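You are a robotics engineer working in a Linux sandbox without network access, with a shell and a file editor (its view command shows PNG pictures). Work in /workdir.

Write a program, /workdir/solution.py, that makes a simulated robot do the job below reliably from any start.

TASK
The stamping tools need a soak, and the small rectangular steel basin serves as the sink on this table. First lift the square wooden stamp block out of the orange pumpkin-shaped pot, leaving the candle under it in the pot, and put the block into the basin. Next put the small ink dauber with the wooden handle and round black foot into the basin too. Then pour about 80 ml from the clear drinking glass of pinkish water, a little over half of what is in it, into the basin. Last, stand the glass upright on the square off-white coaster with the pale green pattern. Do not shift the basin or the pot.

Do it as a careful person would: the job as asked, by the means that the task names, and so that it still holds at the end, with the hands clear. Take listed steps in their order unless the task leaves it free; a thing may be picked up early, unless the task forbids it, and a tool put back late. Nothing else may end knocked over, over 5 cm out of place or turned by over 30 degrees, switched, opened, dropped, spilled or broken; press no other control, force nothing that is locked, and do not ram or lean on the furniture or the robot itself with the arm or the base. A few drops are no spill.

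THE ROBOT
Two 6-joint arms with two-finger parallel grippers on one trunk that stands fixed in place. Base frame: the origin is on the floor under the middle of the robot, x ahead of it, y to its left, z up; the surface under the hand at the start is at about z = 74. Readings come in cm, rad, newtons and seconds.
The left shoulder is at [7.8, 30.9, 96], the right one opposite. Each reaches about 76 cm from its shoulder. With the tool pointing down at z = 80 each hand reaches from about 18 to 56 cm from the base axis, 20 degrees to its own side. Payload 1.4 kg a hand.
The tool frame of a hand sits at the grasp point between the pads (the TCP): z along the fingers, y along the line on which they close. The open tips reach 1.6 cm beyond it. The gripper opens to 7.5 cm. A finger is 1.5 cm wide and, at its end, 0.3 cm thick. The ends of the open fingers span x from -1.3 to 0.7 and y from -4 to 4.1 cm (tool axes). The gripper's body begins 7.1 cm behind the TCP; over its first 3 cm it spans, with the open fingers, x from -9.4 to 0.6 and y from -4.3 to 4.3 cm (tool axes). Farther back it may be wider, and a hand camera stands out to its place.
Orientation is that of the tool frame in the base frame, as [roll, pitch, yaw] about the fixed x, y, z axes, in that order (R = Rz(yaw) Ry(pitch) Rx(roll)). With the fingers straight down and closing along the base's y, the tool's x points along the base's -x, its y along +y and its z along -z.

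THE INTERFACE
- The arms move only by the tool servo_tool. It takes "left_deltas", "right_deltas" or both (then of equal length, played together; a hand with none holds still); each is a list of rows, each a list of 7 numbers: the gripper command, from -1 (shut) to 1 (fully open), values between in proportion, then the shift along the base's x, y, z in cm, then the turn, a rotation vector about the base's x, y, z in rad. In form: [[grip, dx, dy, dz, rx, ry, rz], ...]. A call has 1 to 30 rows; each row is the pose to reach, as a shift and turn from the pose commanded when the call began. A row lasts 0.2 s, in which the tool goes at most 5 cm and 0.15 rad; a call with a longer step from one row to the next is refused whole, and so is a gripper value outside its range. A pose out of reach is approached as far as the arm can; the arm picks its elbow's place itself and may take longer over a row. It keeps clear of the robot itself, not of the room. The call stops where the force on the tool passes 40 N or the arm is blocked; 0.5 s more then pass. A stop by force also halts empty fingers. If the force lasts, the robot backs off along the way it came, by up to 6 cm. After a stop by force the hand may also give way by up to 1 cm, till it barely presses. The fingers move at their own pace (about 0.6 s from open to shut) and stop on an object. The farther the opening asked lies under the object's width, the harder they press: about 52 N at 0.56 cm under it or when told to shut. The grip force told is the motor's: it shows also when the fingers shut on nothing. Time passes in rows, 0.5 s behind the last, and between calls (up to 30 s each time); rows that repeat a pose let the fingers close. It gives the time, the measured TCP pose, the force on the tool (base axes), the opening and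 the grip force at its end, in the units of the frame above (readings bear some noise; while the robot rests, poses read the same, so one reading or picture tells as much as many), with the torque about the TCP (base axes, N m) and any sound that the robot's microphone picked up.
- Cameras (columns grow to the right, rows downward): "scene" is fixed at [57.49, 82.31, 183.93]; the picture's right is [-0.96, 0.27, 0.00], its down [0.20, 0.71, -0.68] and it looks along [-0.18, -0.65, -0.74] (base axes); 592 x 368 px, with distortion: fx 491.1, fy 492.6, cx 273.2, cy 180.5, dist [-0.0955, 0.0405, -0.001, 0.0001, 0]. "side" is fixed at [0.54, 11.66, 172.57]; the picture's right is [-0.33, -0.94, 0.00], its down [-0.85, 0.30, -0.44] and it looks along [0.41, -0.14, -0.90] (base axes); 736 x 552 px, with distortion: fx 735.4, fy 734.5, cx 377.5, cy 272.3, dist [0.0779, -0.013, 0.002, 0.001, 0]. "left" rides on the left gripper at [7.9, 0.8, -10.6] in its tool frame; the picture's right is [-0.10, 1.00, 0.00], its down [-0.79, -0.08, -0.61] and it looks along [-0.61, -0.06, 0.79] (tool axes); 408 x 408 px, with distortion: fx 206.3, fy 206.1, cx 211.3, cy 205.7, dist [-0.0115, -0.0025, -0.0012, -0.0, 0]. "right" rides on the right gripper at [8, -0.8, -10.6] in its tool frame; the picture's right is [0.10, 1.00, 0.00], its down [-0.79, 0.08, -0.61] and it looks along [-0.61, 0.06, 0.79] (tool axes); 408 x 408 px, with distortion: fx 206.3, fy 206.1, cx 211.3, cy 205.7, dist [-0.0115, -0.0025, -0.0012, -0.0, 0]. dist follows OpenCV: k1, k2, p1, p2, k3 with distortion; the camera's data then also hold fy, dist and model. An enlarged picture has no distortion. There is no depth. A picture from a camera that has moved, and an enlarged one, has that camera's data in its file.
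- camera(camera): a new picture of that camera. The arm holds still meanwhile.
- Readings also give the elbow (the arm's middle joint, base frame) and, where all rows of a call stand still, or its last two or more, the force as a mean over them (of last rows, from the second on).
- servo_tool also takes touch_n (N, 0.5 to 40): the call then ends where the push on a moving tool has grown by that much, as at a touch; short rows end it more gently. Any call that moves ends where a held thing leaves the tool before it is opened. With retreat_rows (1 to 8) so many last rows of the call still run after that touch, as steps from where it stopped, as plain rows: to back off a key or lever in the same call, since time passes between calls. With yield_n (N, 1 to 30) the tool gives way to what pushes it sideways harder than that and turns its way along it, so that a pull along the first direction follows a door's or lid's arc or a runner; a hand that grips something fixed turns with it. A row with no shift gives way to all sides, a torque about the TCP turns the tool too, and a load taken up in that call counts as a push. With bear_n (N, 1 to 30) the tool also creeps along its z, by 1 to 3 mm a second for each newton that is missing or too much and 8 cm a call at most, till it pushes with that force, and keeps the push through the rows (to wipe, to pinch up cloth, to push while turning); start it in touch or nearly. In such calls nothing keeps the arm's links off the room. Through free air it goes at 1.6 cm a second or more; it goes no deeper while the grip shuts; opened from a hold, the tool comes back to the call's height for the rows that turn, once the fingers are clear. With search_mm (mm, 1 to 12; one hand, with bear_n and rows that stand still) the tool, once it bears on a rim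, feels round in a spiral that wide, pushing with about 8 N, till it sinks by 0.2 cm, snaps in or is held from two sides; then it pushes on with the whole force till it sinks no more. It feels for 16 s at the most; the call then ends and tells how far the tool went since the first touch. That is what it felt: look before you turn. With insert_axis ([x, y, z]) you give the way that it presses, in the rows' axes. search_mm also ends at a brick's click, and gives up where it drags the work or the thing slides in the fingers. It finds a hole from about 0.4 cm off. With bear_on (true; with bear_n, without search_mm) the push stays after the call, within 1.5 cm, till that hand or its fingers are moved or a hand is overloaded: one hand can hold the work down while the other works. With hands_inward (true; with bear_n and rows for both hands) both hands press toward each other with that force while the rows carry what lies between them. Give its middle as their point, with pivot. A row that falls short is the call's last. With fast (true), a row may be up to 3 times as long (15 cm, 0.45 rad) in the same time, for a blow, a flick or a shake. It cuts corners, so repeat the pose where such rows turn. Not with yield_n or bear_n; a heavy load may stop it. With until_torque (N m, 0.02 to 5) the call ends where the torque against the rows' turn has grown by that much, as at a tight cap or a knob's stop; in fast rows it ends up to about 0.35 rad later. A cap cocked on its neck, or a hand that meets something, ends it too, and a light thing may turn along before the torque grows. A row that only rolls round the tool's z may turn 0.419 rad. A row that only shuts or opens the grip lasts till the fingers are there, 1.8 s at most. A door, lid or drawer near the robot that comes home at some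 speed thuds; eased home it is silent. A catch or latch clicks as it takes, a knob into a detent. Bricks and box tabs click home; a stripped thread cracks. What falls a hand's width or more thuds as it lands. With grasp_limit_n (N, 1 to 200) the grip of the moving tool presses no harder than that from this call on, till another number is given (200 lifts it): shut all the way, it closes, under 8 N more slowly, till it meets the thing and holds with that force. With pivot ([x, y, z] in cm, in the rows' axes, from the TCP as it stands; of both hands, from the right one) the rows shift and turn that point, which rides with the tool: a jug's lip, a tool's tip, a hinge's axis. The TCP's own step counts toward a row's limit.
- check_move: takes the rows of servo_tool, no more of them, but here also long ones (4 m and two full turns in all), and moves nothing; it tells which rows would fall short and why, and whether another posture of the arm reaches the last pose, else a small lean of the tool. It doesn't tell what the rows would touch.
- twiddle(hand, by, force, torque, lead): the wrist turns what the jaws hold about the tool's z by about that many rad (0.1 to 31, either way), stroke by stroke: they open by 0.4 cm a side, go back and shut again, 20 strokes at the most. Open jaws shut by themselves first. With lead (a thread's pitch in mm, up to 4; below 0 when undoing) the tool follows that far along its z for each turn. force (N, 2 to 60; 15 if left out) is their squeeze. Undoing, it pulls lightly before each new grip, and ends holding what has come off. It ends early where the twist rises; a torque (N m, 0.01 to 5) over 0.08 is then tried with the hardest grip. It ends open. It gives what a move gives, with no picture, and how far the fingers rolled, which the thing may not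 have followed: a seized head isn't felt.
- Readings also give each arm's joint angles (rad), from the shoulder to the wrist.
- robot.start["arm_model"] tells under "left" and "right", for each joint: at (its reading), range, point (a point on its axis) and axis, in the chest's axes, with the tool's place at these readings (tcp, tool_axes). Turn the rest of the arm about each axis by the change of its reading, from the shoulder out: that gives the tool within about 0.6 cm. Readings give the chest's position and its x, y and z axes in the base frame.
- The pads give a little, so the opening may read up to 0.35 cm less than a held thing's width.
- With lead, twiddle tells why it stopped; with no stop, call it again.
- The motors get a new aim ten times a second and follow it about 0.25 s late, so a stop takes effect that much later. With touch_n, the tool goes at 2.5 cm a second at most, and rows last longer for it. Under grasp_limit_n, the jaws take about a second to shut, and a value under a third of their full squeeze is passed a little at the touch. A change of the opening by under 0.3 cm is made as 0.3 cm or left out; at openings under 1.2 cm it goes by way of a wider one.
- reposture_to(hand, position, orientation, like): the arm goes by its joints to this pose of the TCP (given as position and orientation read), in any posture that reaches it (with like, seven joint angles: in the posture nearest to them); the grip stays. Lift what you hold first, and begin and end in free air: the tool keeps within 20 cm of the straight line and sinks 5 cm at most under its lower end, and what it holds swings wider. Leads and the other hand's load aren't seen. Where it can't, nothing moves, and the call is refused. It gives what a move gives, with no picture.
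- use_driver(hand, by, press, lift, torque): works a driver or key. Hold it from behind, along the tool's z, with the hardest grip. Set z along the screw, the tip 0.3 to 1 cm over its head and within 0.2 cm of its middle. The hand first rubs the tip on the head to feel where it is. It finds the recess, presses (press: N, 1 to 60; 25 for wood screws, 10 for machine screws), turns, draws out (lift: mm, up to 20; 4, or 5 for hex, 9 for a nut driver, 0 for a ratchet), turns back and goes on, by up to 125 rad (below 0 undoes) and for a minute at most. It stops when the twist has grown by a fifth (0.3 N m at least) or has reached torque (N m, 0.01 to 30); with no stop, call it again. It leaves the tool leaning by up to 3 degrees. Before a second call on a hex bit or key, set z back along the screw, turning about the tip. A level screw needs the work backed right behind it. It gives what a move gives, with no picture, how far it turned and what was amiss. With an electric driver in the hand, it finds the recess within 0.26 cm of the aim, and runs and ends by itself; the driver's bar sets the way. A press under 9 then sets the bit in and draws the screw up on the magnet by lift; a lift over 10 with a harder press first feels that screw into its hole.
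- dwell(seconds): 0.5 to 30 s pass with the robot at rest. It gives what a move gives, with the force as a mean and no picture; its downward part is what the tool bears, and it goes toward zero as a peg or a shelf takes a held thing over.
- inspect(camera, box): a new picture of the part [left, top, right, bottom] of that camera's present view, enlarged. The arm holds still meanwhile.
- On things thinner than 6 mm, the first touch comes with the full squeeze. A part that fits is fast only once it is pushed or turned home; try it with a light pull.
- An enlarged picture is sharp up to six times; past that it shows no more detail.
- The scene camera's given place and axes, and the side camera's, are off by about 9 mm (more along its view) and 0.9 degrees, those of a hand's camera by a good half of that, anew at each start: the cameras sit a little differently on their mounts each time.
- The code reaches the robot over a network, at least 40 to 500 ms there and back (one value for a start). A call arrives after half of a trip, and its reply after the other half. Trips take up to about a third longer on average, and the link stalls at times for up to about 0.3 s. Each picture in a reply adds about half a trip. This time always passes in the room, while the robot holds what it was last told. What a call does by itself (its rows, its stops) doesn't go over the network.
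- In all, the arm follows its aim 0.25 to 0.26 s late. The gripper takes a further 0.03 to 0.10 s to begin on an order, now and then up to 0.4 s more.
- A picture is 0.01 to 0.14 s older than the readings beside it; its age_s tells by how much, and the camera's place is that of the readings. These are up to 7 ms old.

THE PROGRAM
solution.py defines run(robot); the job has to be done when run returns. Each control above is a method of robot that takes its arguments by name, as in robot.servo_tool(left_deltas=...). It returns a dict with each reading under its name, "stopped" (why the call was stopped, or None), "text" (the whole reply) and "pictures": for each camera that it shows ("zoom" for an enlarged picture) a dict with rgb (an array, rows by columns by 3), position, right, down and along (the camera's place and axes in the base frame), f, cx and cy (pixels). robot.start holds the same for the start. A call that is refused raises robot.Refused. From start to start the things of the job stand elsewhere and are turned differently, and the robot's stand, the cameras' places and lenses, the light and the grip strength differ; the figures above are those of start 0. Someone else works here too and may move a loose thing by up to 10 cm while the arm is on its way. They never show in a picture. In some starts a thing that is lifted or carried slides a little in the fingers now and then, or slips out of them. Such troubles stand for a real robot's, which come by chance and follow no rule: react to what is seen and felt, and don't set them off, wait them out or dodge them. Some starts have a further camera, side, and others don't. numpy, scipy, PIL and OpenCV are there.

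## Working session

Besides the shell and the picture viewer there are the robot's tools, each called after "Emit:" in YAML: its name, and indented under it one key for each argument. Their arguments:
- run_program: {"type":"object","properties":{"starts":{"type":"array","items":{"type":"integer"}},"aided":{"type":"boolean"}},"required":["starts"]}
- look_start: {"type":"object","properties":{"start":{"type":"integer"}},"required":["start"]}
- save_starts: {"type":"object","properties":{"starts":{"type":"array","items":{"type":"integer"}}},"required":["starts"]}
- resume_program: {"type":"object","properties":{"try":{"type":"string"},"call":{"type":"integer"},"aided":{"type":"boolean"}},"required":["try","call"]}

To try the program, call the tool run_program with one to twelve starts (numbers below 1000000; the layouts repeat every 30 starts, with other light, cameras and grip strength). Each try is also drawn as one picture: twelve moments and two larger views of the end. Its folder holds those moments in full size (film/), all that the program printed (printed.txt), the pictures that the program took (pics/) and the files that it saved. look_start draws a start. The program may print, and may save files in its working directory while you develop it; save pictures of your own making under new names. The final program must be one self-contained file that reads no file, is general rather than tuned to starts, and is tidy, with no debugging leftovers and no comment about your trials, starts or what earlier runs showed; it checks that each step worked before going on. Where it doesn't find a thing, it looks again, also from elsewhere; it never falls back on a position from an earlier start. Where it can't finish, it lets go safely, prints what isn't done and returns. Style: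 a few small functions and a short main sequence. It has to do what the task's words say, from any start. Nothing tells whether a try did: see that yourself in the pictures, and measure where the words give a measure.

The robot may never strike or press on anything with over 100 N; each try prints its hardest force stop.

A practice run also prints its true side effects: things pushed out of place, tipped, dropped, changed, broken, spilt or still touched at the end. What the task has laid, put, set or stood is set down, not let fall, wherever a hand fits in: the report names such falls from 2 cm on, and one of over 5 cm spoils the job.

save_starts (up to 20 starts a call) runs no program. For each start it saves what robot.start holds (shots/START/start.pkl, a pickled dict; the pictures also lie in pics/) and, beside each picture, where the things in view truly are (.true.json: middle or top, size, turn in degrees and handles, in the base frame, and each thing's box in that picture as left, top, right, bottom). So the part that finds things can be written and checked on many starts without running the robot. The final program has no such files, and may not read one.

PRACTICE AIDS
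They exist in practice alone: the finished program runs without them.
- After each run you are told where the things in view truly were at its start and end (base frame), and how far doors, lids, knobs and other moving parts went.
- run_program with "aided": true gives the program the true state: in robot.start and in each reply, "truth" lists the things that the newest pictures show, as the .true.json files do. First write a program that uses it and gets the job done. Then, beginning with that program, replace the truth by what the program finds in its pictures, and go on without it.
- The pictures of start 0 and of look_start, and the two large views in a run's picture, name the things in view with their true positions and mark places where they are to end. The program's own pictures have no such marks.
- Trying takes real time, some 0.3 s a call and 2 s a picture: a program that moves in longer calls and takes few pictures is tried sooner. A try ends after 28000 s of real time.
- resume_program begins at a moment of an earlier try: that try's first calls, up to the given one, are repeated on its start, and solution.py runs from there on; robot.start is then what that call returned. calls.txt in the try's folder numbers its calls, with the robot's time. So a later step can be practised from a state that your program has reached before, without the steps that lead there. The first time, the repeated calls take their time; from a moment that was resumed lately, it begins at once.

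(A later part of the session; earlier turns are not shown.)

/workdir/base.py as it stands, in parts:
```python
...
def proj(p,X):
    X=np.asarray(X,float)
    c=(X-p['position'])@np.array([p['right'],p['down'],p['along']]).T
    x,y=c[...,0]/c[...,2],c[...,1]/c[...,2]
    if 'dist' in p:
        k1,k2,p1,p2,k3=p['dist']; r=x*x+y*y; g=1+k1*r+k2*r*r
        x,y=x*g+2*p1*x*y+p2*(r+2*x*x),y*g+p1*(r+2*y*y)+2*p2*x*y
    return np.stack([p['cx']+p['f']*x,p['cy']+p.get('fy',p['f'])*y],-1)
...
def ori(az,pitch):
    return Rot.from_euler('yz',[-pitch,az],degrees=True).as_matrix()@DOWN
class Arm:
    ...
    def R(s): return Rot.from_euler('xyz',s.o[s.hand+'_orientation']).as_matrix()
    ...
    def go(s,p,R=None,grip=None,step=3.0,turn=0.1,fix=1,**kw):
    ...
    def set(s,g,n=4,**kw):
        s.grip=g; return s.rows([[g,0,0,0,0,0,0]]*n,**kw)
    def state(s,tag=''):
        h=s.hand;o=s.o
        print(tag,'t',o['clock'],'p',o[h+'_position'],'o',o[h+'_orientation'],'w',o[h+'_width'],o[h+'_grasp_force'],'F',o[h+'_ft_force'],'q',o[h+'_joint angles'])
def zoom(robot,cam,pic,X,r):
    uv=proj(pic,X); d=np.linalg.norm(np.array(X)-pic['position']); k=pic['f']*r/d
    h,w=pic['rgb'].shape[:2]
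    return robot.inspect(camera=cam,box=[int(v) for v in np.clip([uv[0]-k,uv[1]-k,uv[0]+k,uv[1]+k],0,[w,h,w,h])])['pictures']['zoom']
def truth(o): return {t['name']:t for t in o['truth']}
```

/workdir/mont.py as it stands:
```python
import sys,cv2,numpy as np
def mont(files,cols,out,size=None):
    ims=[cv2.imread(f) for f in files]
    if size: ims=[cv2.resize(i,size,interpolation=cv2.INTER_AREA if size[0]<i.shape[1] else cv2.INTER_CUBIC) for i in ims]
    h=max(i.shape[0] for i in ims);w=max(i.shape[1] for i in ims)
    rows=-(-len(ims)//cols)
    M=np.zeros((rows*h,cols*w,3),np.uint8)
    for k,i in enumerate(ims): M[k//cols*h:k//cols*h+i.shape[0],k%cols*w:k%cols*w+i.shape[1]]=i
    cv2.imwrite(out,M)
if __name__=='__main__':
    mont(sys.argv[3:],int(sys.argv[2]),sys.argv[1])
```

Emit:
run_program:
  starts: [1]
  aided: true

```text
start 1: the program ran to its end; ended at 62 s after 51 calls; force stops 0; side effects: none; picture: runs/005_start1/film.png
truly, at the start (base frame, cm): flower rubber stamp middle [42.0, 20.0, 82.7], turned 0.0 degrees; cleaner tank middle [50.0, 0.0, 77.0], turned 0.0 degrees; ink dauber middle [49.0, -8.6, 77.5], turned -46.0 degrees; dye cup middle [50.6, -25.8, 78.6], turned -131.0 degrees; coaster blank middle [38.7, -23.2, 74.3], turned -86.0 degrees; pumpkin bowl middle [42.0, 20.0, 79.8], turned 0.0 degrees; pillar candle middle [42.0, 20.0, 78.0], turned 0.0 degrees; stamp set middle [64.8, -27.4, 119.1], turned -90.0 degrees; folder wallet middle [63.8, -1.2, 116.7], turned -90.0 degrees; right paper tower top drawer middle [45.7, -25.3, 61.2], slid to 0.0 (shut 0.0, open 27.0)
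truly, at the end (base frame, cm): flower rubber stamp middle [42.0, 20.0, 82.7], turned 0.0 degrees; cleaner tank middle [50.0, 0.0, 77.0], turned 0.0 degrees; ink dauber middle [49.0, -8.6, 77.5], turned -46.0 degrees; dye cup middle [50.6, -25.8, 78.6], turned -131.0 degrees; coaster blank middle [38.7, -23.2, 74.3], turned -86.0 degrees; pumpkin bowl middle [42.0, 20.0, 79.8], turned 0.0 degrees; pillar candle middle [42.0, 20.0, 78.0], turned 0.0 degrees; note block middle [67.8, 7.0, 81.1], turned -90.0 degrees; folder wallet middle [63.8, -1.2, 116.7], turned -90.0 degrees; ribbon box lid middle [80.8, 6.5, 90.1], turned -90.0 degrees; left paper tower top drawer middle [45.8, 19.3, 60.2], slid to 0.0 (shut 0.0, open 27.0); ribbon box middle [80.8, 6.5, 82.2], turned -90.0 degrees; embossing folders bin middle [78.8, -1.2, 119.8], turned -90.0 degrees; stamp set middle [64.8, -27.4, 119.1], turned -90.0 degrees; stamp set middle [64.8, -40.2, 119.1], turned -90.0 degrees; right paper tower top drawer middle [45.7, -25.3, 61.2], slid to 0.0 (shut 0.0, open 27.0)
truly, parts that move: right paper tower top drawer slides from 0 (shut) to 270 (open) mm: 0 at the start, 0 to 0 on the way, 0 at the end; right paper tower sixth drawer slides from 0 (shut) to 270 (open) mm: 0 at the start, 0 to 0 on the way, 0 at the end; left paper tower top drawer slides from 0 (shut) to 270 (open) mm: 0 at the start, 0 to 0 on the way, 0 at the end
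r0 t 10.5 p [30.04, -10.05, 107.99] o [3.14, 0.349, -2.876] w 7.51 0.1 F [-3.0, -0.9, -2.7] q [0.714, 0.086, 0.0, 1.323, 1.414, 1.719, 0.424]
r1 t 13.8 p [30.03, -20.1, 99.96] o [-3.14, 0.173, -2.885] w 7.51 0.2 F [3.6, 1.8, 2.1] q [0.384, -0.035, 0.0, 1.766, 1.239, 1.593, 0.126]
r2 t 17.0 p [41.95, -14.85, 94.86] o [3.136, 0.524, -2.786] w 7.51 0.0 F [-3.4, -1.7, 0.3] q [0.401, 0.15, 0.0, 1.829, 0.639, 1.588, 0.04]
r3 t 20.2 p [45.01, -22.08, 91.8] o [-3.141, 0.778, -2.972] w 7.51 0.1 F [5.8, 2.7, -0.3] q [0.209, 0.04, 0.0, 2.194, 0.129, 1.599, 0.028]
r4 t 23.7 p [45.01, -5.03, 91.96] o [-3.138, 0.696, -2.614] w 7.51 0.0 F [-3.1, -3.2, -0.8] q [0.579, 0.319, 0.0, 1.806, 0.319, 1.607, 0.038]
r5 t 26.9 p [40.13, -0.01, 100.05] o [3.14, 0.349, -2.442] w 7.51 0.1 F [-7.0, -7.0, -3.2] q [0.721, 0.6, 0.0, 0.955, 1.236, 1.576, 0.021]
r6 t 30.7 p [35.86, -15.06, 91.73] o [-3.141, -0.009, 3.138] w 7.51 0.1 F [0.3, 0.9, -1.2] q [0.408, 0.419, 0.0, 1.567, 1.164, 1.567, 0.414]
r7 t 34.8 p [35.89, -14.96, 95.09] o [3.133, 0.178, -2.267] w 7.51 0.0 F [4.4, 1.1, 1.3] q [0.478, 0.248, 0.0, 1.646, 1.087, 1.494, -0.389]
r8 t 40.0 p [39.94, -14.97, 94.98] o [-3.136, 0.524, 2.621] w 7.51 0.0 F [-3.1, -2.5, -1.2] q [0.524, 0.216, 0.0, 1.717, 0.932, 2.021, 0.983]
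l0 t 54.7 p [29.95, 10.06, 108.17] o [3.14, 0.349, 2.88] w 7.51 0.1 F [-2.3, 2.2, -1.1] q [0.717, 0.089, 0.0, 1.314, 1.424, 1.724, 0.431]
l1 t 58.3 p [38.15, 20.11, 94.72] o [3.137, 0.524, -3.14] w 7.51 0.0 F [1.7, -0.9, 0.5] q [0.347, -0.037, 0.0, 2.028, 0.654, 1.747, 0.304]
l2 t 61.7 p [44.94, 5.03, 94.85] o [3.138, 0.698, 2.609] w 7.51 0.0 F [-6.5, 5.4, -2.4] q [0.579, 0.29, 0.0, 1.73, 0.424, 1.606, 0.035]
```

```bash
cd /workdir; ls runs; ls runs/005*/ runs/005*/pics | tr '\n' ' '; cat runs/005*/printed.txt
```

```text
003_start11
004_start1
005_start1
runs/005_start1/: calls.txt film film.png log.pkl pics printed.txt solution.py  runs/005_start1/pics: 000_left.json 000_left.png 000_right.json 000_right.png 000_scene.json 000_scene.png 000_side.json 000_side.png 003_zoom.json 003_zoom.png 004_zoom.json 004_zoom.png 008_zoom.json 008_zoom.png 011_right.json 011_right.png 015_right.json 015_right.png 018_right.json 018_right.png 022_right.json 022_right.png 025_right.json 025_right.png 029_right.json 029_right.png 032_right.json 032_right.png 036_right.json 036_right.png 040_right.json 040_right.png 042_zoom.json 042_zoom.png 045_zoom.json 045_zoom.png 047_zoom.json 047_zoom.png 054_left.json 054_left.png 057_left.json 057_left.png 061_left.json 061_left.png r0 t 10.5 p [30.04, -10.05, 107.99] o [3.14, 0.349, -2.876] w 7.51 0.1 F [-3.0, -0.9, -2.7] q [0.714, 0.086, 0.0, 1.323, 1.414, 1.719, 0.424]
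r1 t 13.8 p [30.03, -20.1, 99.96] o [-3.14, 0.173, -2.885] w 7.51 0.2 F [3.6, 1.8, 2.1] q [0.384, -0.035, 0.0, 1.766, 1.239, 1.593, 0.126]
r2 t 17.0 p [41.95, -14.85, 94.86] o [3.136, 0.524, -2.786] w 7.51 0.0 F [-3.4, -1.7, 0.3] q [0.401, 0.15, 0.0, 1.829, 0.639, 1.588, 0.04]
r3 t 20.2 p [45.01, -22.08, 91.8] o [-3.141, 0.778, -2.972] w 7.51 0.1 F [5.8, 2.7, -0.3] q [0.209, 0.04, 0.0, 2.194, 0.129, 1.599, 0.028]
r4 t 23.7 p [45.01, -5.03, 91.96] o [-3.138, 0.696, -2.614] w 7.51 0.0 F [-3.1, -3.2, -0.8] q [0.579, 0.319, 0.0, 1.806, 0.319, 1.607, 0.038]
r5 t 26.9 p [40.13, -0.01, 100.05] o [3.14, 0.349, -2.442] w 7.51 0.1 F [-7.0, -7.0, -3.2] q [0.721, 0.6, 0.0, 0.955, 1.236, 1.576, 0.021]
r6 t 30.7 p [35.86, -15.06, 91.73] o [-3.141, -0.009, 3.138] w 7.51 0.1 F [0.3, 0.9, -1.2] q [0.408, 0.419, 0.0, 1.567, 1.164, 1.567, 0.414]
r7 t 34.8 p [35.89, -14.96, 95.09] o [3.133, 0.178, -2.267] w 7.51 0.0 F [4.4, 1.1, 1.3] q [0.478, 0.248, 0.0, 1.646, 1.087, 1.494, -0.389]
r8 t 40.0 p [39.94, -14.97, 94.98] o [-3.136, 0.524, 2.621] w 7.51 0.0 F [-3.1, -2.5, -1.2] q [0.524, 0.216, 0.0, 1.717, 0.932, 2.021, 0.983]
l0 t 54.7 p [29.95, 10.06, 108.17] o [3.14, 0.349, 2.88] w 7.51 0.1 F [-2.3, 2.2, -1.1] q [0.717, 0.089, 0.0, 1.314, 1.424, 1.724, 0.431]
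l1 t 58.3 p [38.15, 20.11, 94.72] o [3.137, 0.524, -3.14] w 7.51 0.0 F [1.7, -0.9, 0.5] q [0.347, -0.037, 0.0, 2.028, 0.654, 1.747, 0.304]
l2 t 61.7 p [44.94, 5.03, 94.85] o [3.138, 0.698, 2.609] w 7.51 0.0 F [-6.5, 5.4, -2.4] q [0.579, 0.29, 0.0, 1.73, 0.424, 1.606, 0.035]
```

```bash
cd /workdir; cat > a1.py <<'E'
from base import *
T,log=pickle.load(open('runs/005_start1/log.pkl','rb'))
ims=[]
for tag,cam,p,o in log[:3]:
    im=cv2.resize(p['rgb'][...,::-1],None,fx=1.5,fy=1.5,interpolation=cv2.INTER_CUBIC)
    im=(255*(im/255.)**0.6).astype(np.uint8)
    P=np.array(o['right_position']);R=Rot.from_euler('xyz',o['right_orientation']).as_matrix()
    for x in range(-10,11,2):
        for z in range(-24,3,2):
            u=proj(p,P+R@[x,-4,z])*1.5
            cv2.circle(im,(int(u[0]),int(u[1])),2 if (x%10 or z%10) else 4,(0,0,255) if x and z else (0,255,0),-1)
    ims.append(im[:, 100:-100])
cv2.imwrite('v/a.png',np.hstack([ims[0],ims[1]]))
E
python3 a1.py; P=runs/005_start1/pics; python3 mont.py v/b.png 4 $P/0{11,18,22,25,29,32}_right.png $P/0{42,47}_zoom.png $P/0{54,57,61}_left.png $P/008_zoom.png
```

```text
(no output)
```

View /workdir/v/a.png

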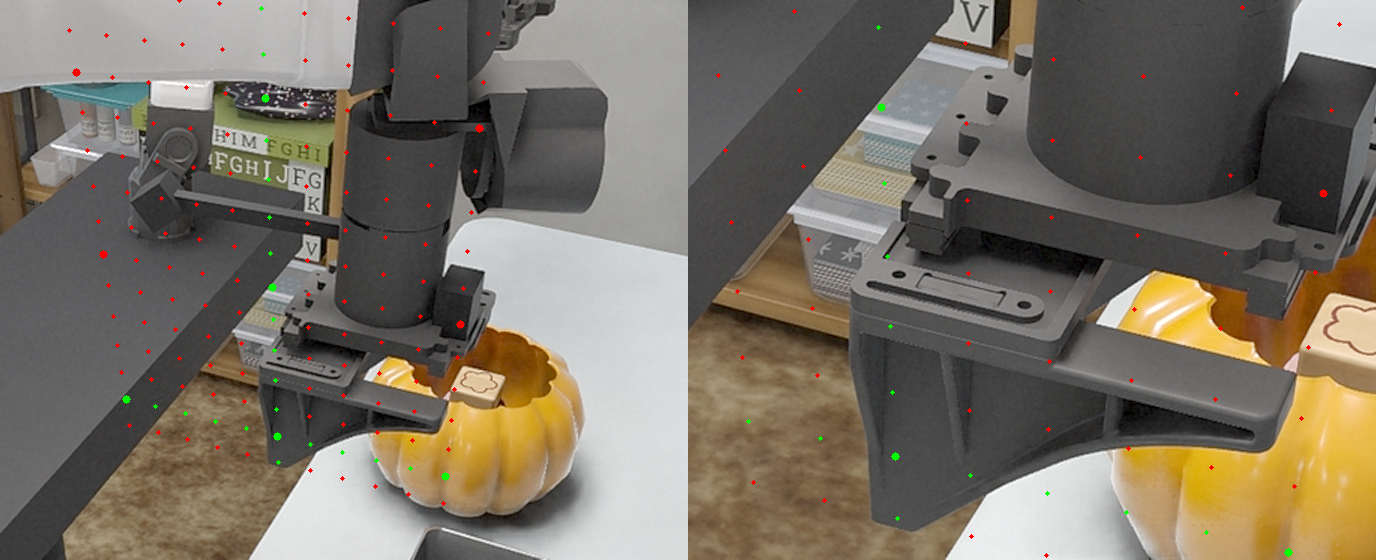

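View /workdir/v/b.png

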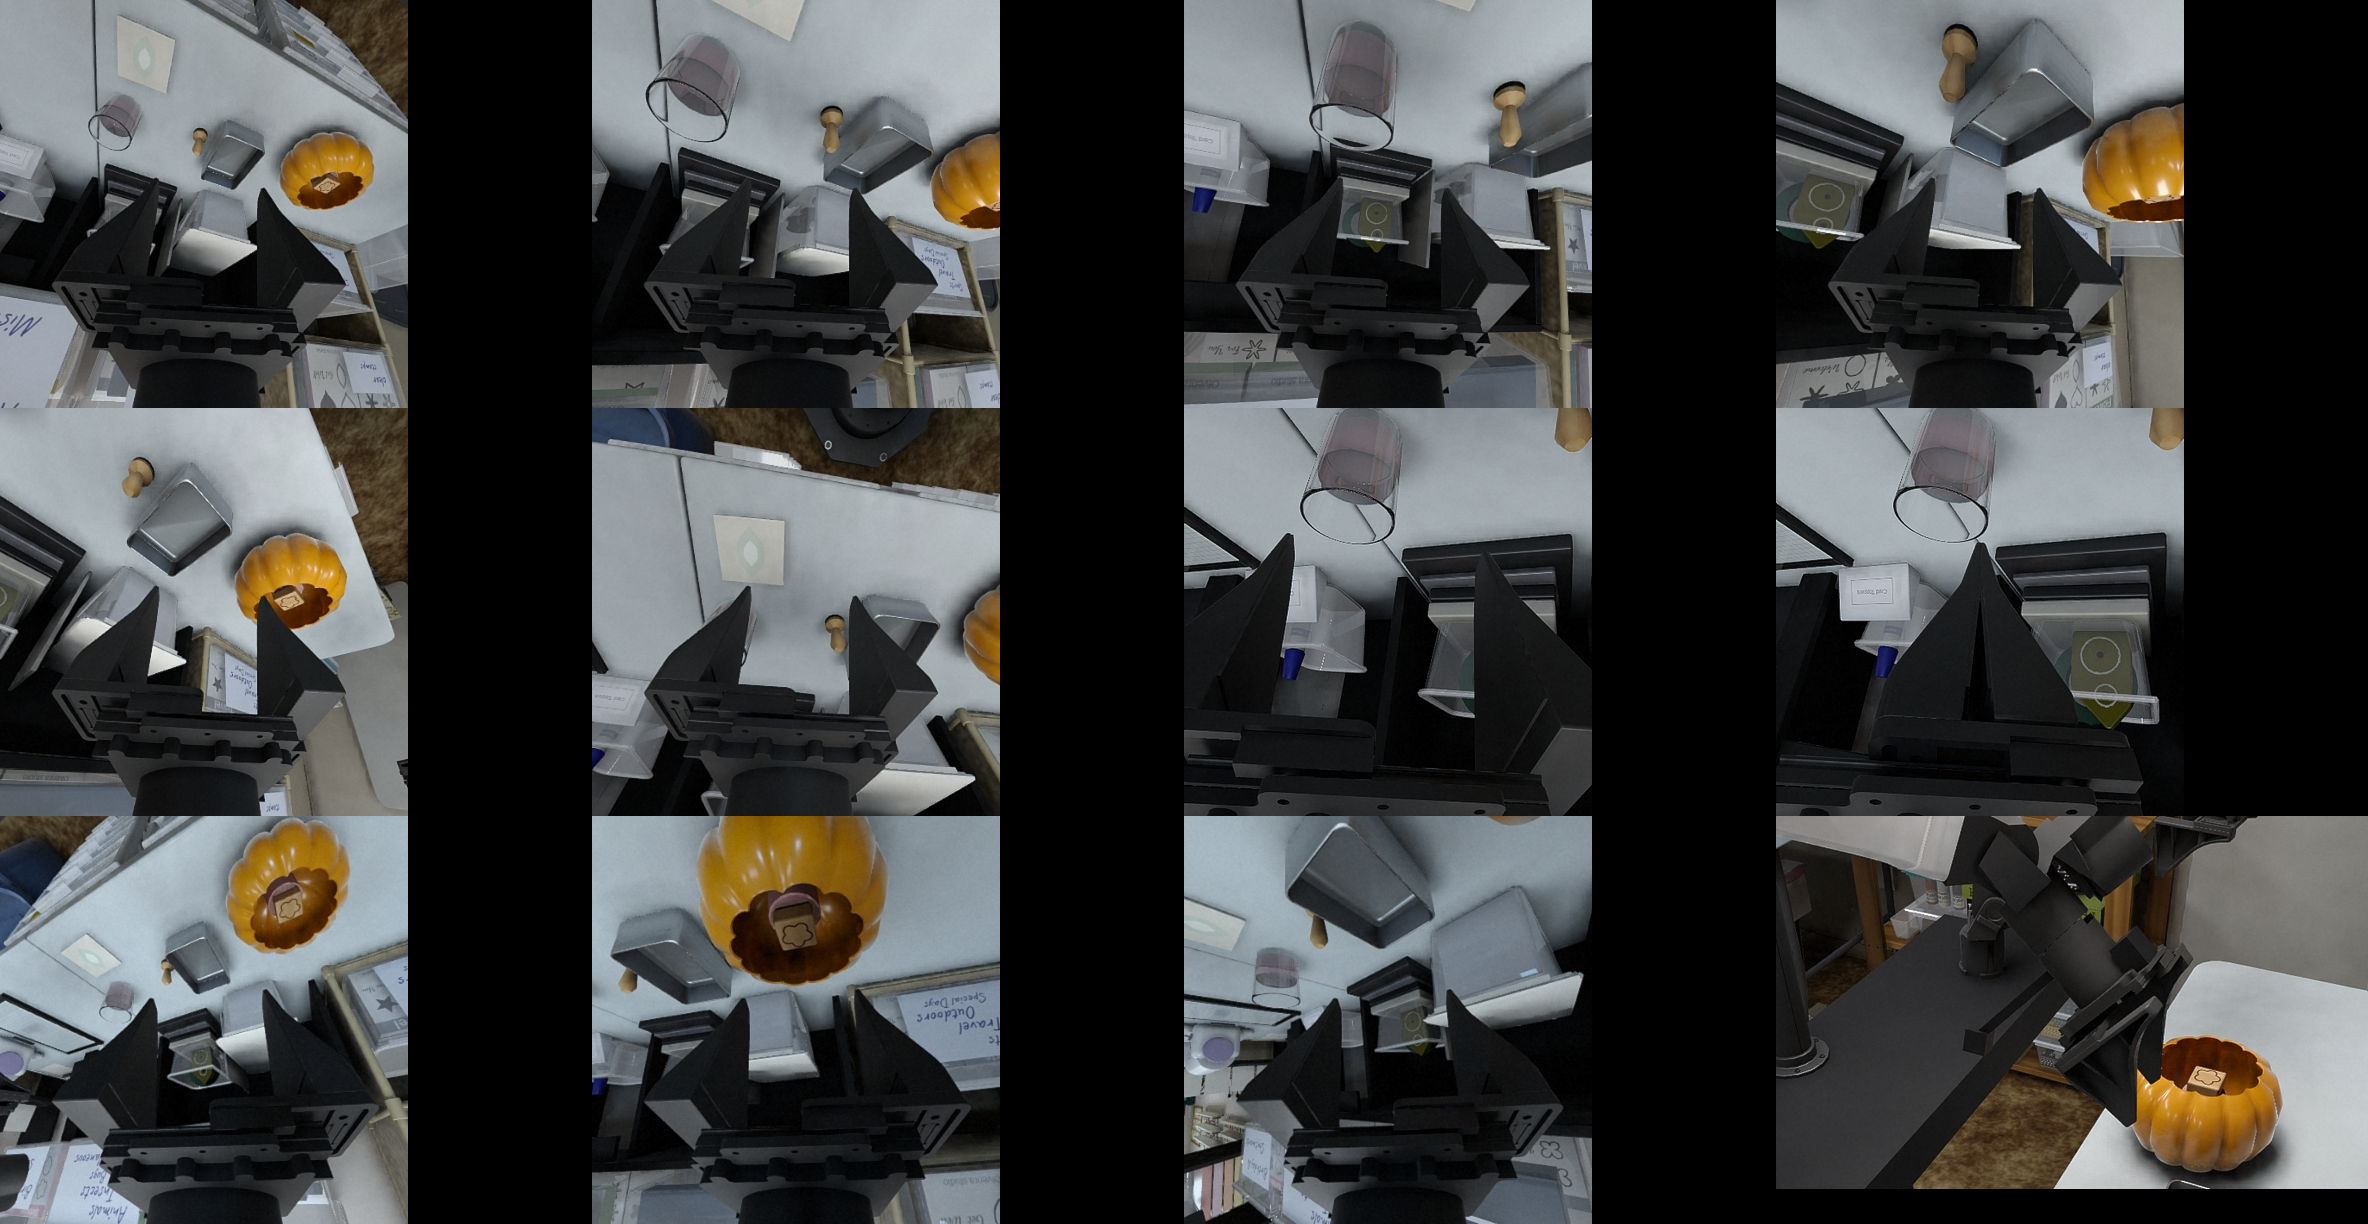

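```bash
cd /workdir; cat > kin.py <<'E'
LIMITS=np.array([[-2.58,3.02],[-1.53,2.05],[0.035,3.05],[-1.53,1.53],[0.035,3.10],[-2.05,2.05]])
def ik(hand,p,R):
    side=1 if hand=='left' else -1
    x,z=R[...,0],R[...,2]
    w=p-16.66*z-4.4*x-[6,30*side,96]
    az=np.arctan2(w[...,1],w[...,0])
    out=np.stack([np.cos(az),np.sin(az),0*az],-1); lat=np.stack([-np.sin(az),np.cos(az),0*az],-1)
    dot=lambda a,b:(a*b).sum(-1)
    pitch=np.arctan2(dot(z,out),-z[...,2]); yaw=np.arcsin(dot(z,lat))
    r=dot(w,out)-7.38*np.sin(pitch)-2; h=w[...,2]+7.38*np.cos(pitch)
    a,b=26.4,25.22
    d=np.hypot(r,h)
    bend=np.arccos(np.clip((d*d-a*a-b*b)/(2*a*b),-1,1))
    q2=np.arctan2(r,h)-np.arctan2(b*np.sin(bend),a+b*np.cos(bend))
    return az,q2,bend,pitch,yaw,d,w
E
cat > a2.py <<'E'
from base import *
exec(open('kin.py').read())
T,log=pickle.load(open('runs/005_start1/log.pkl','rb'))
for tag,cam,p,o in log[3:12]+log[-3:]:
    P=np.array(o[cam+'_position']);R=Rot.from_euler('xyz',o[cam+'_orientation']).as_matrix()
    az,q2,bend,pitch,yaw,d,w=ik(cam,P,R); q=np.array(o[cam+'_joint angles'])
    print(tag,np.round([az,q2-q[1],bend-q[3],np.pi-pitch-q2-bend-q[4],yaw,d],3),q)
    Rc=np.array([p['right'],p['down'],p['along']])
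    if tag in('r0','l0','r3'): print(np.round(R.T@(p['position']-P),2),np.round(Rc@R,4))
E
python3 a2.py
```

```text
r0 [ 7.1400e-01  1.0000e-03 -2.4100e-01  2.4100e-01 -1.4700e-01  4.4253e+01] [0.714 0.086 0.    1.323 1.414 1.719 0.424]
[  8.02  -0.75 -10.61] [[ 0.0982  0.9952  0.0011]
 [-0.7869  0.0783 -0.6121]
 [-0.6093  0.0593  0.7908]]
r1 [ 3.8500e-01 -1.0000e-03 -2.3900e-01  2.4000e-01 -2.4000e-02  3.7305e+01] [ 0.384 -0.035  0.     1.766  1.239  1.593  0.126]
r2 [ 4.0200e-01 -0.0000e+00 -2.3900e-01  2.4000e-01 -1.8000e-02  3.6163e+01] [0.401 0.15  0.    1.829 0.639 1.588 0.04 ]
r3 [ 2.0900e-01  1.0000e-03 -2.4100e-01  2.4100e-01 -2.8000e-02  2.8915e+01] [0.209 0.04  0.    2.194 0.129 1.599 0.028]
[  7.99  -0.76 -10.64] [[ 1.000e-01  9.950e-01 -6.000e-04]
 [-7.861e-01  7.860e-02 -6.131e-01]
 [-6.100e-01  6.180e-02  7.900e-01]]
r4 [ 5.7900e-01  2.0000e-03 -2.4000e-01  2.4100e-01 -3.6000e-02  3.6606e+01] [0.579 0.319 0.    1.806 0.319 1.607 0.038]
r5 [ 7.2100e-01  2.0000e-03 -2.4200e-01  2.4200e-01 -6.0000e-03  4.8378e+01] [0.721 0.6   0.    0.955 1.236 1.576 0.021]
r6 [ 4.0900e-01 -0.0000e+00 -2.4000e-01  2.4000e-01  3.0000e-03  4.0678e+01] [0.408 0.419 0.    1.567 1.164 1.567 0.414]
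r7 [ 4.7800e-01 -1.0000e-03 -2.4100e-01  2.4100e-01  7.6000e-02  3.9412e+01] [ 0.478  0.248  0.     1.646  1.087  1.494 -0.389]
r8 [ 0.524  0.    -0.24   0.239 -0.45  38.177] [0.524 0.216 0.    1.717 0.932 2.021 0.983]
l0 [-0.717  0.    -0.242  0.242  0.152 44.387] [0.717 0.089 0.    1.314 1.424 1.724 0.431]
[  7.94   0.76 -10.56] [[-9.650e-02  9.954e-01  1.000e-04]
 [-7.865e-01 -7.620e-02 -6.129e-01]
 [-6.100e-01 -5.930e-02  7.902e-01]]
l1 [-3.460e-01  1.000e-03 -2.400e-01  2.390e-01  1.760e-01  3.234e+01] [ 0.347 -0.037  0.     2.028  0.654  1.747  0.304]
l2 [-5.7900e-01 -1.0000e-03 -2.4000e-01  2.4100e-01  3.3000e-02  3.7951e+01] [0.579 0.29  0.    1.73  0.424 1.606 0.035]
```

```bash
cd /workdir; ls; cat > kin.py <<'E'
def ik(hand,p,R):
    """margin to the joint limits (rad), stretch (cm), wrist point"""
    side=1 if hand=='left' else -1
    x,z=R[...,0],R[...,2]
    w=p-16.66*z-4.4*x-[6,30*side,96]
    az=np.arctan2(w[...,1],w[...,0])
    out=np.stack([np.cos(az),np.sin(az),0*az],-1); lat=np.stack([-np.sin(az),np.cos(az),0*az],-1)
    dot=lambda a,b:(a*b).sum(-1)
    pitch=np.arctan2(dot(z,out),-z[...,2]); yaw=np.arcsin(dot(z,lat))
    r=dot(w,out)-7.38*np.sin(pitch)-2; h=w[...,2]+7.38*np.cos(pitch)
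    a,b=26.4,25.22
    d=np.hypot(r,h)
    bend=np.arccos(np.clip((d*d-a*a-b*b)/(2*a*b),-1,1))
    q2=np.arctan2(r,h)-np.arctan2(b*np.sin(bend),a+b*np.cos(bend))
    q5=np.pi-pitch-q2-bend-0.24
    x0=-(np.cos(pitch)[...,None]*out+np.sin(pitch)[...,None]*np.array([0,0,1]))
    roll=np.arctan2(dot(np.cross(x0,x),z),dot(x0,x))
    return np.stack([az,q2,bend+0.24,q5,yaw,roll,d],-1)
E
cat > e2.py <<'E'
def run(robot):
    s=robot.start; T=truth(s); log=[]
    r=Arm(robot,'right')
    def shot(tag,cams=('right',)):
        for c in cams:
            if c=='right':
                o=robot.camera(camera=c); p=o['pictures'][c]
            else:
                p=zoom(robot,c,s['pictures'][c],r.p-[0,0,2],11); o=robot.dwell(seconds=0.5)
            log.append((tag,c,p,dict(r.o),truth(o)))
        r.state(tag); g=truth(o).get('dye cup'); print('    glass',g and (g['centre'],g['tilt'],g['yaw'],g['size']))
    G=np.array(T['dye cup']['centre']); B=np.array(T['cleaner tank']['centre'])
    az=10; R=ori(az,35)
    P=np.array([G[0],G[1],82.2])+3.8*np.array([np.sin(np.radians(az)),-np.cos(np.radians(az)),0])
    r.go(P+[-6,0,10],R,grip=0.0,fix=0)
    r.go(P+[0,0,5],R); shot('above')
    r.go(P,R,step=1.0); shot('down',('right','scene'))
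    r.set(-1,6,grasp_limit_n=60); shot('shut')
    r.go(P+[0,0,3],R,step=0.7); shot('lift',('right','scene'))
    up=P+[0,0,10]; r.go(up,R,step=1.0,fix=0)
    d=130; R=ori(d-90,35); u=np.array([np.cos(np.radians(d)),np.sin(np.radians(d)),0]); ax=np.cross([0,0,1],u)
    lip=np.array([B[0],B[1],93.0])-u*1.5
    off=-u*7.8+[0,0,-1.0]
    r.go(lip+off,R,step=1.5,turn=0.06); shot('over',('right',))
    for th in [20,40,50,55,60,65,70,50,0]:
        Q=Rot.from_rotvec(ax*np.radians(th)).as_matrix()
        L=lip.copy(); L[2]=82+9.5*np.cos(np.radians(th))
        print(np.round(ik('right',L+Q@off,Q@R),2))
        r.go(L+Q@off,Q@R,step=1.0,turn=0.06); robot.dwell(seconds=2)
        shot(f'th{th}',('right','scene') if th in(55,60,70,0) else ('right',))
    pickle.dump((T,log),open('log.pkl','wb'))
E
cat base.py kin.py e2.py > solution.py
```

```text
a1.py
a2.py
base.py
e1.py
kin.py
mont.py
pics
runs
shots
solution.py
start0
tab.py
v
```

Emit:
run_program:
  starts: [1]
  aided: true

```text
start 1: the program ran to its end; ended at 88 s after 64 calls; force stops 0; side effects: spilled 32 ml or g; dye cup is still touched; something was spilt; picture: runs/006_start1/film.png
truly, at the start (base frame, cm): flower rubber stamp middle [42.0, 20.0, 82.7], turned 0.0 degrees; cleaner tank middle [50.0, 0.0, 77.0], turned 0.0 degrees; ink dauber middle [49.0, -8.6, 77.5], turned -46.0 degrees; dye cup middle [50.6, -25.8, 78.6], turned -131.0 degrees; coaster blank middle [38.7, -23.2, 74.3], turned -86.0 degrees; pumpkin bowl middle [42.0, 20.0, 79.8], turned 0.0 degrees; pillar candle middle [42.0, 20.0, 78.0], turned 0.0 degrees; stamp set middle [64.8, -27.4, 119.1], turned -90.0 degrees; folder wallet middle [63.8, -1.2, 116.7], turned -90.0 degrees; right paper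 tower top drawer middle [45.7, -25.3, 61.2], slid to 0.0 (shut 0.0, open 27.0)
truly, at the end (base frame, cm): flower rubber stamp middle [42.0, 20.0, 82.7], turned 0.0 degrees; cleaner tank middle [50.0, 0.0, 77.0], turned 0.0 degrees; ink dauber middle [49.0, -8.6, 77.5], turned -46.0 degrees; dye cup middle [53.8, -5.0, 87.1], turned -100.0 degrees; coaster blank middle [38.7, -23.2, 74.3], turned -86.0 degrees; note block middle [67.8, 7.0, 81.1], turned -90.0 degrees; ribbon spool middle [73.0, 6.5, 76.0], turned -90.0 degrees; ribbon box lid middle [80.8, 6.5, 90.1], turned -90.0 degrees; tape runner middle [83.5, -17.0, 88.8], turned -90.0 degrees; folder wallet middle [64.7, -0.8, 116.7], turned -90.0 degrees; ribbon box middle [80.8, 6.5, 82.2], turned -90.0 degrees; magnetic platform middle [82.5, -19.0, 75.1], turned -90.0 degrees; ribbon spool middle [81.5, 6.5, 75.2], turned -90.0 degrees; tape tub middle [86.5, -19.0, 87.3], turned -90.0 degrees; pumpkin bowl middle [42.0, 20.0, 79.8], turned 0.0 degrees; pillar candle middle [42.0, 20.0, 78.0], turned 0.0 degrees
truly, parts that move: right paper tower top drawer slides from 0 (shut) to 270 (open) mm: 0 at the start, 0 to 0 on the way, 0 at the end; right paper tower sixth drawer slides from 0 (shut) to 270 (open) mm: 0 at the start, 0 to 0 on the way, 0 at the end; stamping platform lid turns from 0 (shut) to 125 (open) degrees: -0 at the start, -0 to -0 on the way, -0 at the end; right paper tower fifth drawer slides from 0 (shut) to 270 (open) mm: 0 at the start, 0 to 0 on the way, 0 at the end
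8], 2, -129.0, [8.0, 7.8, 9.2])
over t 25.8 p [56.24, -7.03, 92.48] o [3.141, 0.626, -2.435] w 0.61 51.4 F [-1.0, -0.7, -2.3] q [0.394, 0.747, 0.0, 1.094, 0.698, 1.389, -0.255]
    glass ([54.0, -5.2, 88.6], 1, -99.0, [8.0, 7.8, 9.2])
[ 0.51  0.66  1.27  0.53 -0.17 -0.36 44.87]
th20 t 29.8 p [55.83, -7.11, 92.28] o [-2.728, 0.563, -2.201] w 0.61 50.8 F [0.3, -0.8, -4.4] q [0.508, 0.665, 0.0, 1.285, 0.524, 1.731, -0.368]
    glass ([54.3, -6.2, 87.3], 21, -99.0, [8.0, 7.8, 9.2])
[ 0.63  0.63  1.43  0.32 -0.51 -0.5  42.81]
th40 t 36.0 p [55.29, -6.17, 93.62] o [-2.34, 0.452, -2.007] w 0.61 50.7 F [3.6, 1.9, -4.3] q [0.634, 0.627, 0.0, 1.429, 0.311, 2.077, -0.517]
    glass ([55.0, -6.4, 88.0], 41, -103.0, [8.0, 7.8, 9.2])
[ 0.69  0.64  1.51  0.16 -0.68 -0.6  41.61]
th50 t 41.7 p [54.71, -5.65, 93.85] o [-2.161, 0.382, -1.943] w 0.61 51.0 F [-3.2, -2.6, -5.0] q [0.693, 0.63, 0.0, 1.518, 0.147, 2.246, -0.614]
    glass ([55.2, -6.4, 88.2], 52, -108.0, [8.0, 7.8, 9.2])
[ 0.72  0.66  1.55  0.07 -0.75 -0.67 41.  ]
th55 t 47.1 p [54.33, -5.27, 93.11] o [-2.093, 0.333, -1.921] w 0.61 50.9 F [-4.4, -4.6, -2.4] q [0.721, 0.656, 0.0, 1.553, 0.063, 2.323, -0.667]
    glass ([55.1, -6.3, 87.5], 57, -110.0, [8.0, 7.8, 9.2])
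[ 7.500e-01  6.800e-01  1.590e+00 -4.000e-02 -8.300e-01 -7.400e-01
  4.039e+01]
th60 t 54.3 p [54.06, -4.83, 92.89] o [-2.004, 0.286, -1.897] w 0.61 51.3 F [-1.0, -1.8, -1.0] q [0.75, 0.682, 0.0, 1.59, -0.056, 2.409, -0.747]
    glass ([55.3, -6.1, 87.4], 62, -114.0, [8.0, 7.8, 9.2])
[ 0.78  0.71  1.62 -0.16 -0.9  -0.82 39.79]
th65 t 61.5 p [53.7, -4.35, 92.69] o [-1.931, 0.248, -1.876] w 0.61 50.8 F [0.3, 0.1, -0.4] q [0.775, 0.707, 0.0, 1.627, -0.18, 2.475, -0.829]
    glass ([55.3, -5.9, 87.3], 67, -117.0, [8.0, 7.8, 9.2])
[ 0.8   0.74  1.65 -0.31 -0.97 -0.93 39.24]
th70 t 66.9 p [53.36, -3.91, 92.22] o [-1.855, 0.194, -1.858] w 0.61 50.9 F [2.0, 0.8, -1.1] q [0.798, 0.747, 0.0, 1.656, -0.325, 2.539, -0.937]
    glass ([55.3, -5.7, 86.9], 72, -120.0, [8.0, 7.8, 9.2])
[ 0.69  0.64  1.51  0.16 -0.68 -0.6  41.61]
th50 t 75.0 p [54.62, -5.58, 93.46] o [-2.182, 0.382, -1.965] w 0.61 50.8 F [3.5, 4.8, -4.7] q [0.693, 0.644, 0.0, 1.494, 0.185, 2.248, -0.585]
    glass ([54.9, -6.1, 87.8], 51, -108.0, [8.0, 7.8, 9.2])
[ 0.4   0.75  1.16  0.64  0.17 -0.25 46.31]
th0 t 83.1 p [56.2, -7.16, 91.01] o [3.132, 0.616, -2.464] w 0.61 51.0 F [3.4, 2.2, -0.6] q [0.394, 0.754, 0.0, 1.134, 0.656, 1.4, -0.234]
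    glass ([53.8, -5.0, 87.1], 0, -100.0, [8.0, 7.8, 9.2])
```

```bash
cd /workdir; head -12 runs/006_start1/printed.txt; cat > show.py <<'E'
import sys,pickle,cv2,numpy as np
def sheet(ims,cols,out,w=400,h=400):
    rows=-(-len(ims)//cols); M=np.zeros((rows*h,cols*w,3),np.uint8)
    for k,(tag,im) in enumerate(ims):
        s=min(w/im.shape[1],h/im.shape[0]); im=cv2.resize(im,None,fx=s,fy=s,interpolation=cv2.INTER_AREA if s<1 else cv2.INTER_CUBIC)[:h,:w].copy()
        cv2.putText(im,str(tag),(3,13),0,0.45,(0,255,255),1)
        M[k//cols*h:k//cols*h+im.shape[0],k%cols*w:k%cols*w+im.shape[1]]=im
    cv2.imwrite(out,M)
E
python3 - <<'E'
import pickle
from show import *
T,log=pickle.load(open('runs/006_start1/log.pkl','rb'))
sheet([(l[0],l[2]['rgb'][...,::-1]) for l in log if l[1]=='right'][:12],4,'v/a.png')
sheet([(l[0],l[2]['rgb'][...,::-1]) for l in log if l[1]=='scene'],3,'v/b.png',530,335)
E
```

```text
above t 4.7 p [51.29, -29.58, 87.18] o [3.138, 0.609, -2.965] w 3.8 0.1 F [-6.0, 0.7, -0.9] q [-0.016, 0.408, 0.0, 1.845, 0.288, 1.459, -0.159]
    glass ([50.6, -25.8, 78.6], 0, -131.0, [8.0, 7.8, 9.2])
down t 7.9 p [51.32, -29.5, 82.14] o [-3.134, 0.611, -2.965] w 3.8 0.1 F [-4.2, -0.3, 2.6] q [-0.01, 0.504, 0.0, 1.929, 0.105, 1.47, -0.155]
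    glass ([50.6, -25.8, 78.6], 0, -131.0, [8.0, 7.8, 9.2])
shut t 12.3 p [51.32, -29.51, 82.15] o [-3.141, 0.612, -2.968] w 0.61 50.9 F [-0.4, -1.1, 2.8] q [-0.014, 0.504, 0.0, 1.929, 0.103, 1.464, -0.154]
    glass ([50.6, -26.0, 78.6], 0, -129.0, [8.0, 7.8, 9.2])
lift t 16.3 p [50.93, -29.78, 84.61] o [-3.129, 0.581, -2.964] w 0.61 50.6 F [0.8, 0.2, -6.1] q [-0.014, 0.456, 0.0, 1.878, 0.234, 1.478, -0.161]
    glass ([50.0, -26.4, 80.8], 2, -129.0, [8.0, 7.8, 9.2])
over t 25.8 p [56.24, -7.03, 92.48] o [3.141, 0.626, -2.435] w 0.61 51.4 F [-1.0, -0.7, -2.3] q [0.394, 0.747, 0.0, 1.094, 0.698, 1.389, -0.255]
    glass ([54.0, -5.2, 88.6], 1, -99.0, [8.0, 7.8, 9.2])
[ 0.51  0.66  1.27  0.53 -0.17 -0.36 44.87]
th20 t 29.8 p [55.83, -7.11, 92.28] o [-2.728, 0.563, -2.201] w 0.61 50.8 F [0.3, -0.8, -4.4] q [0.508, 0.665, 0.0, 1.285, 0.524, 1.731, -0.368]
```

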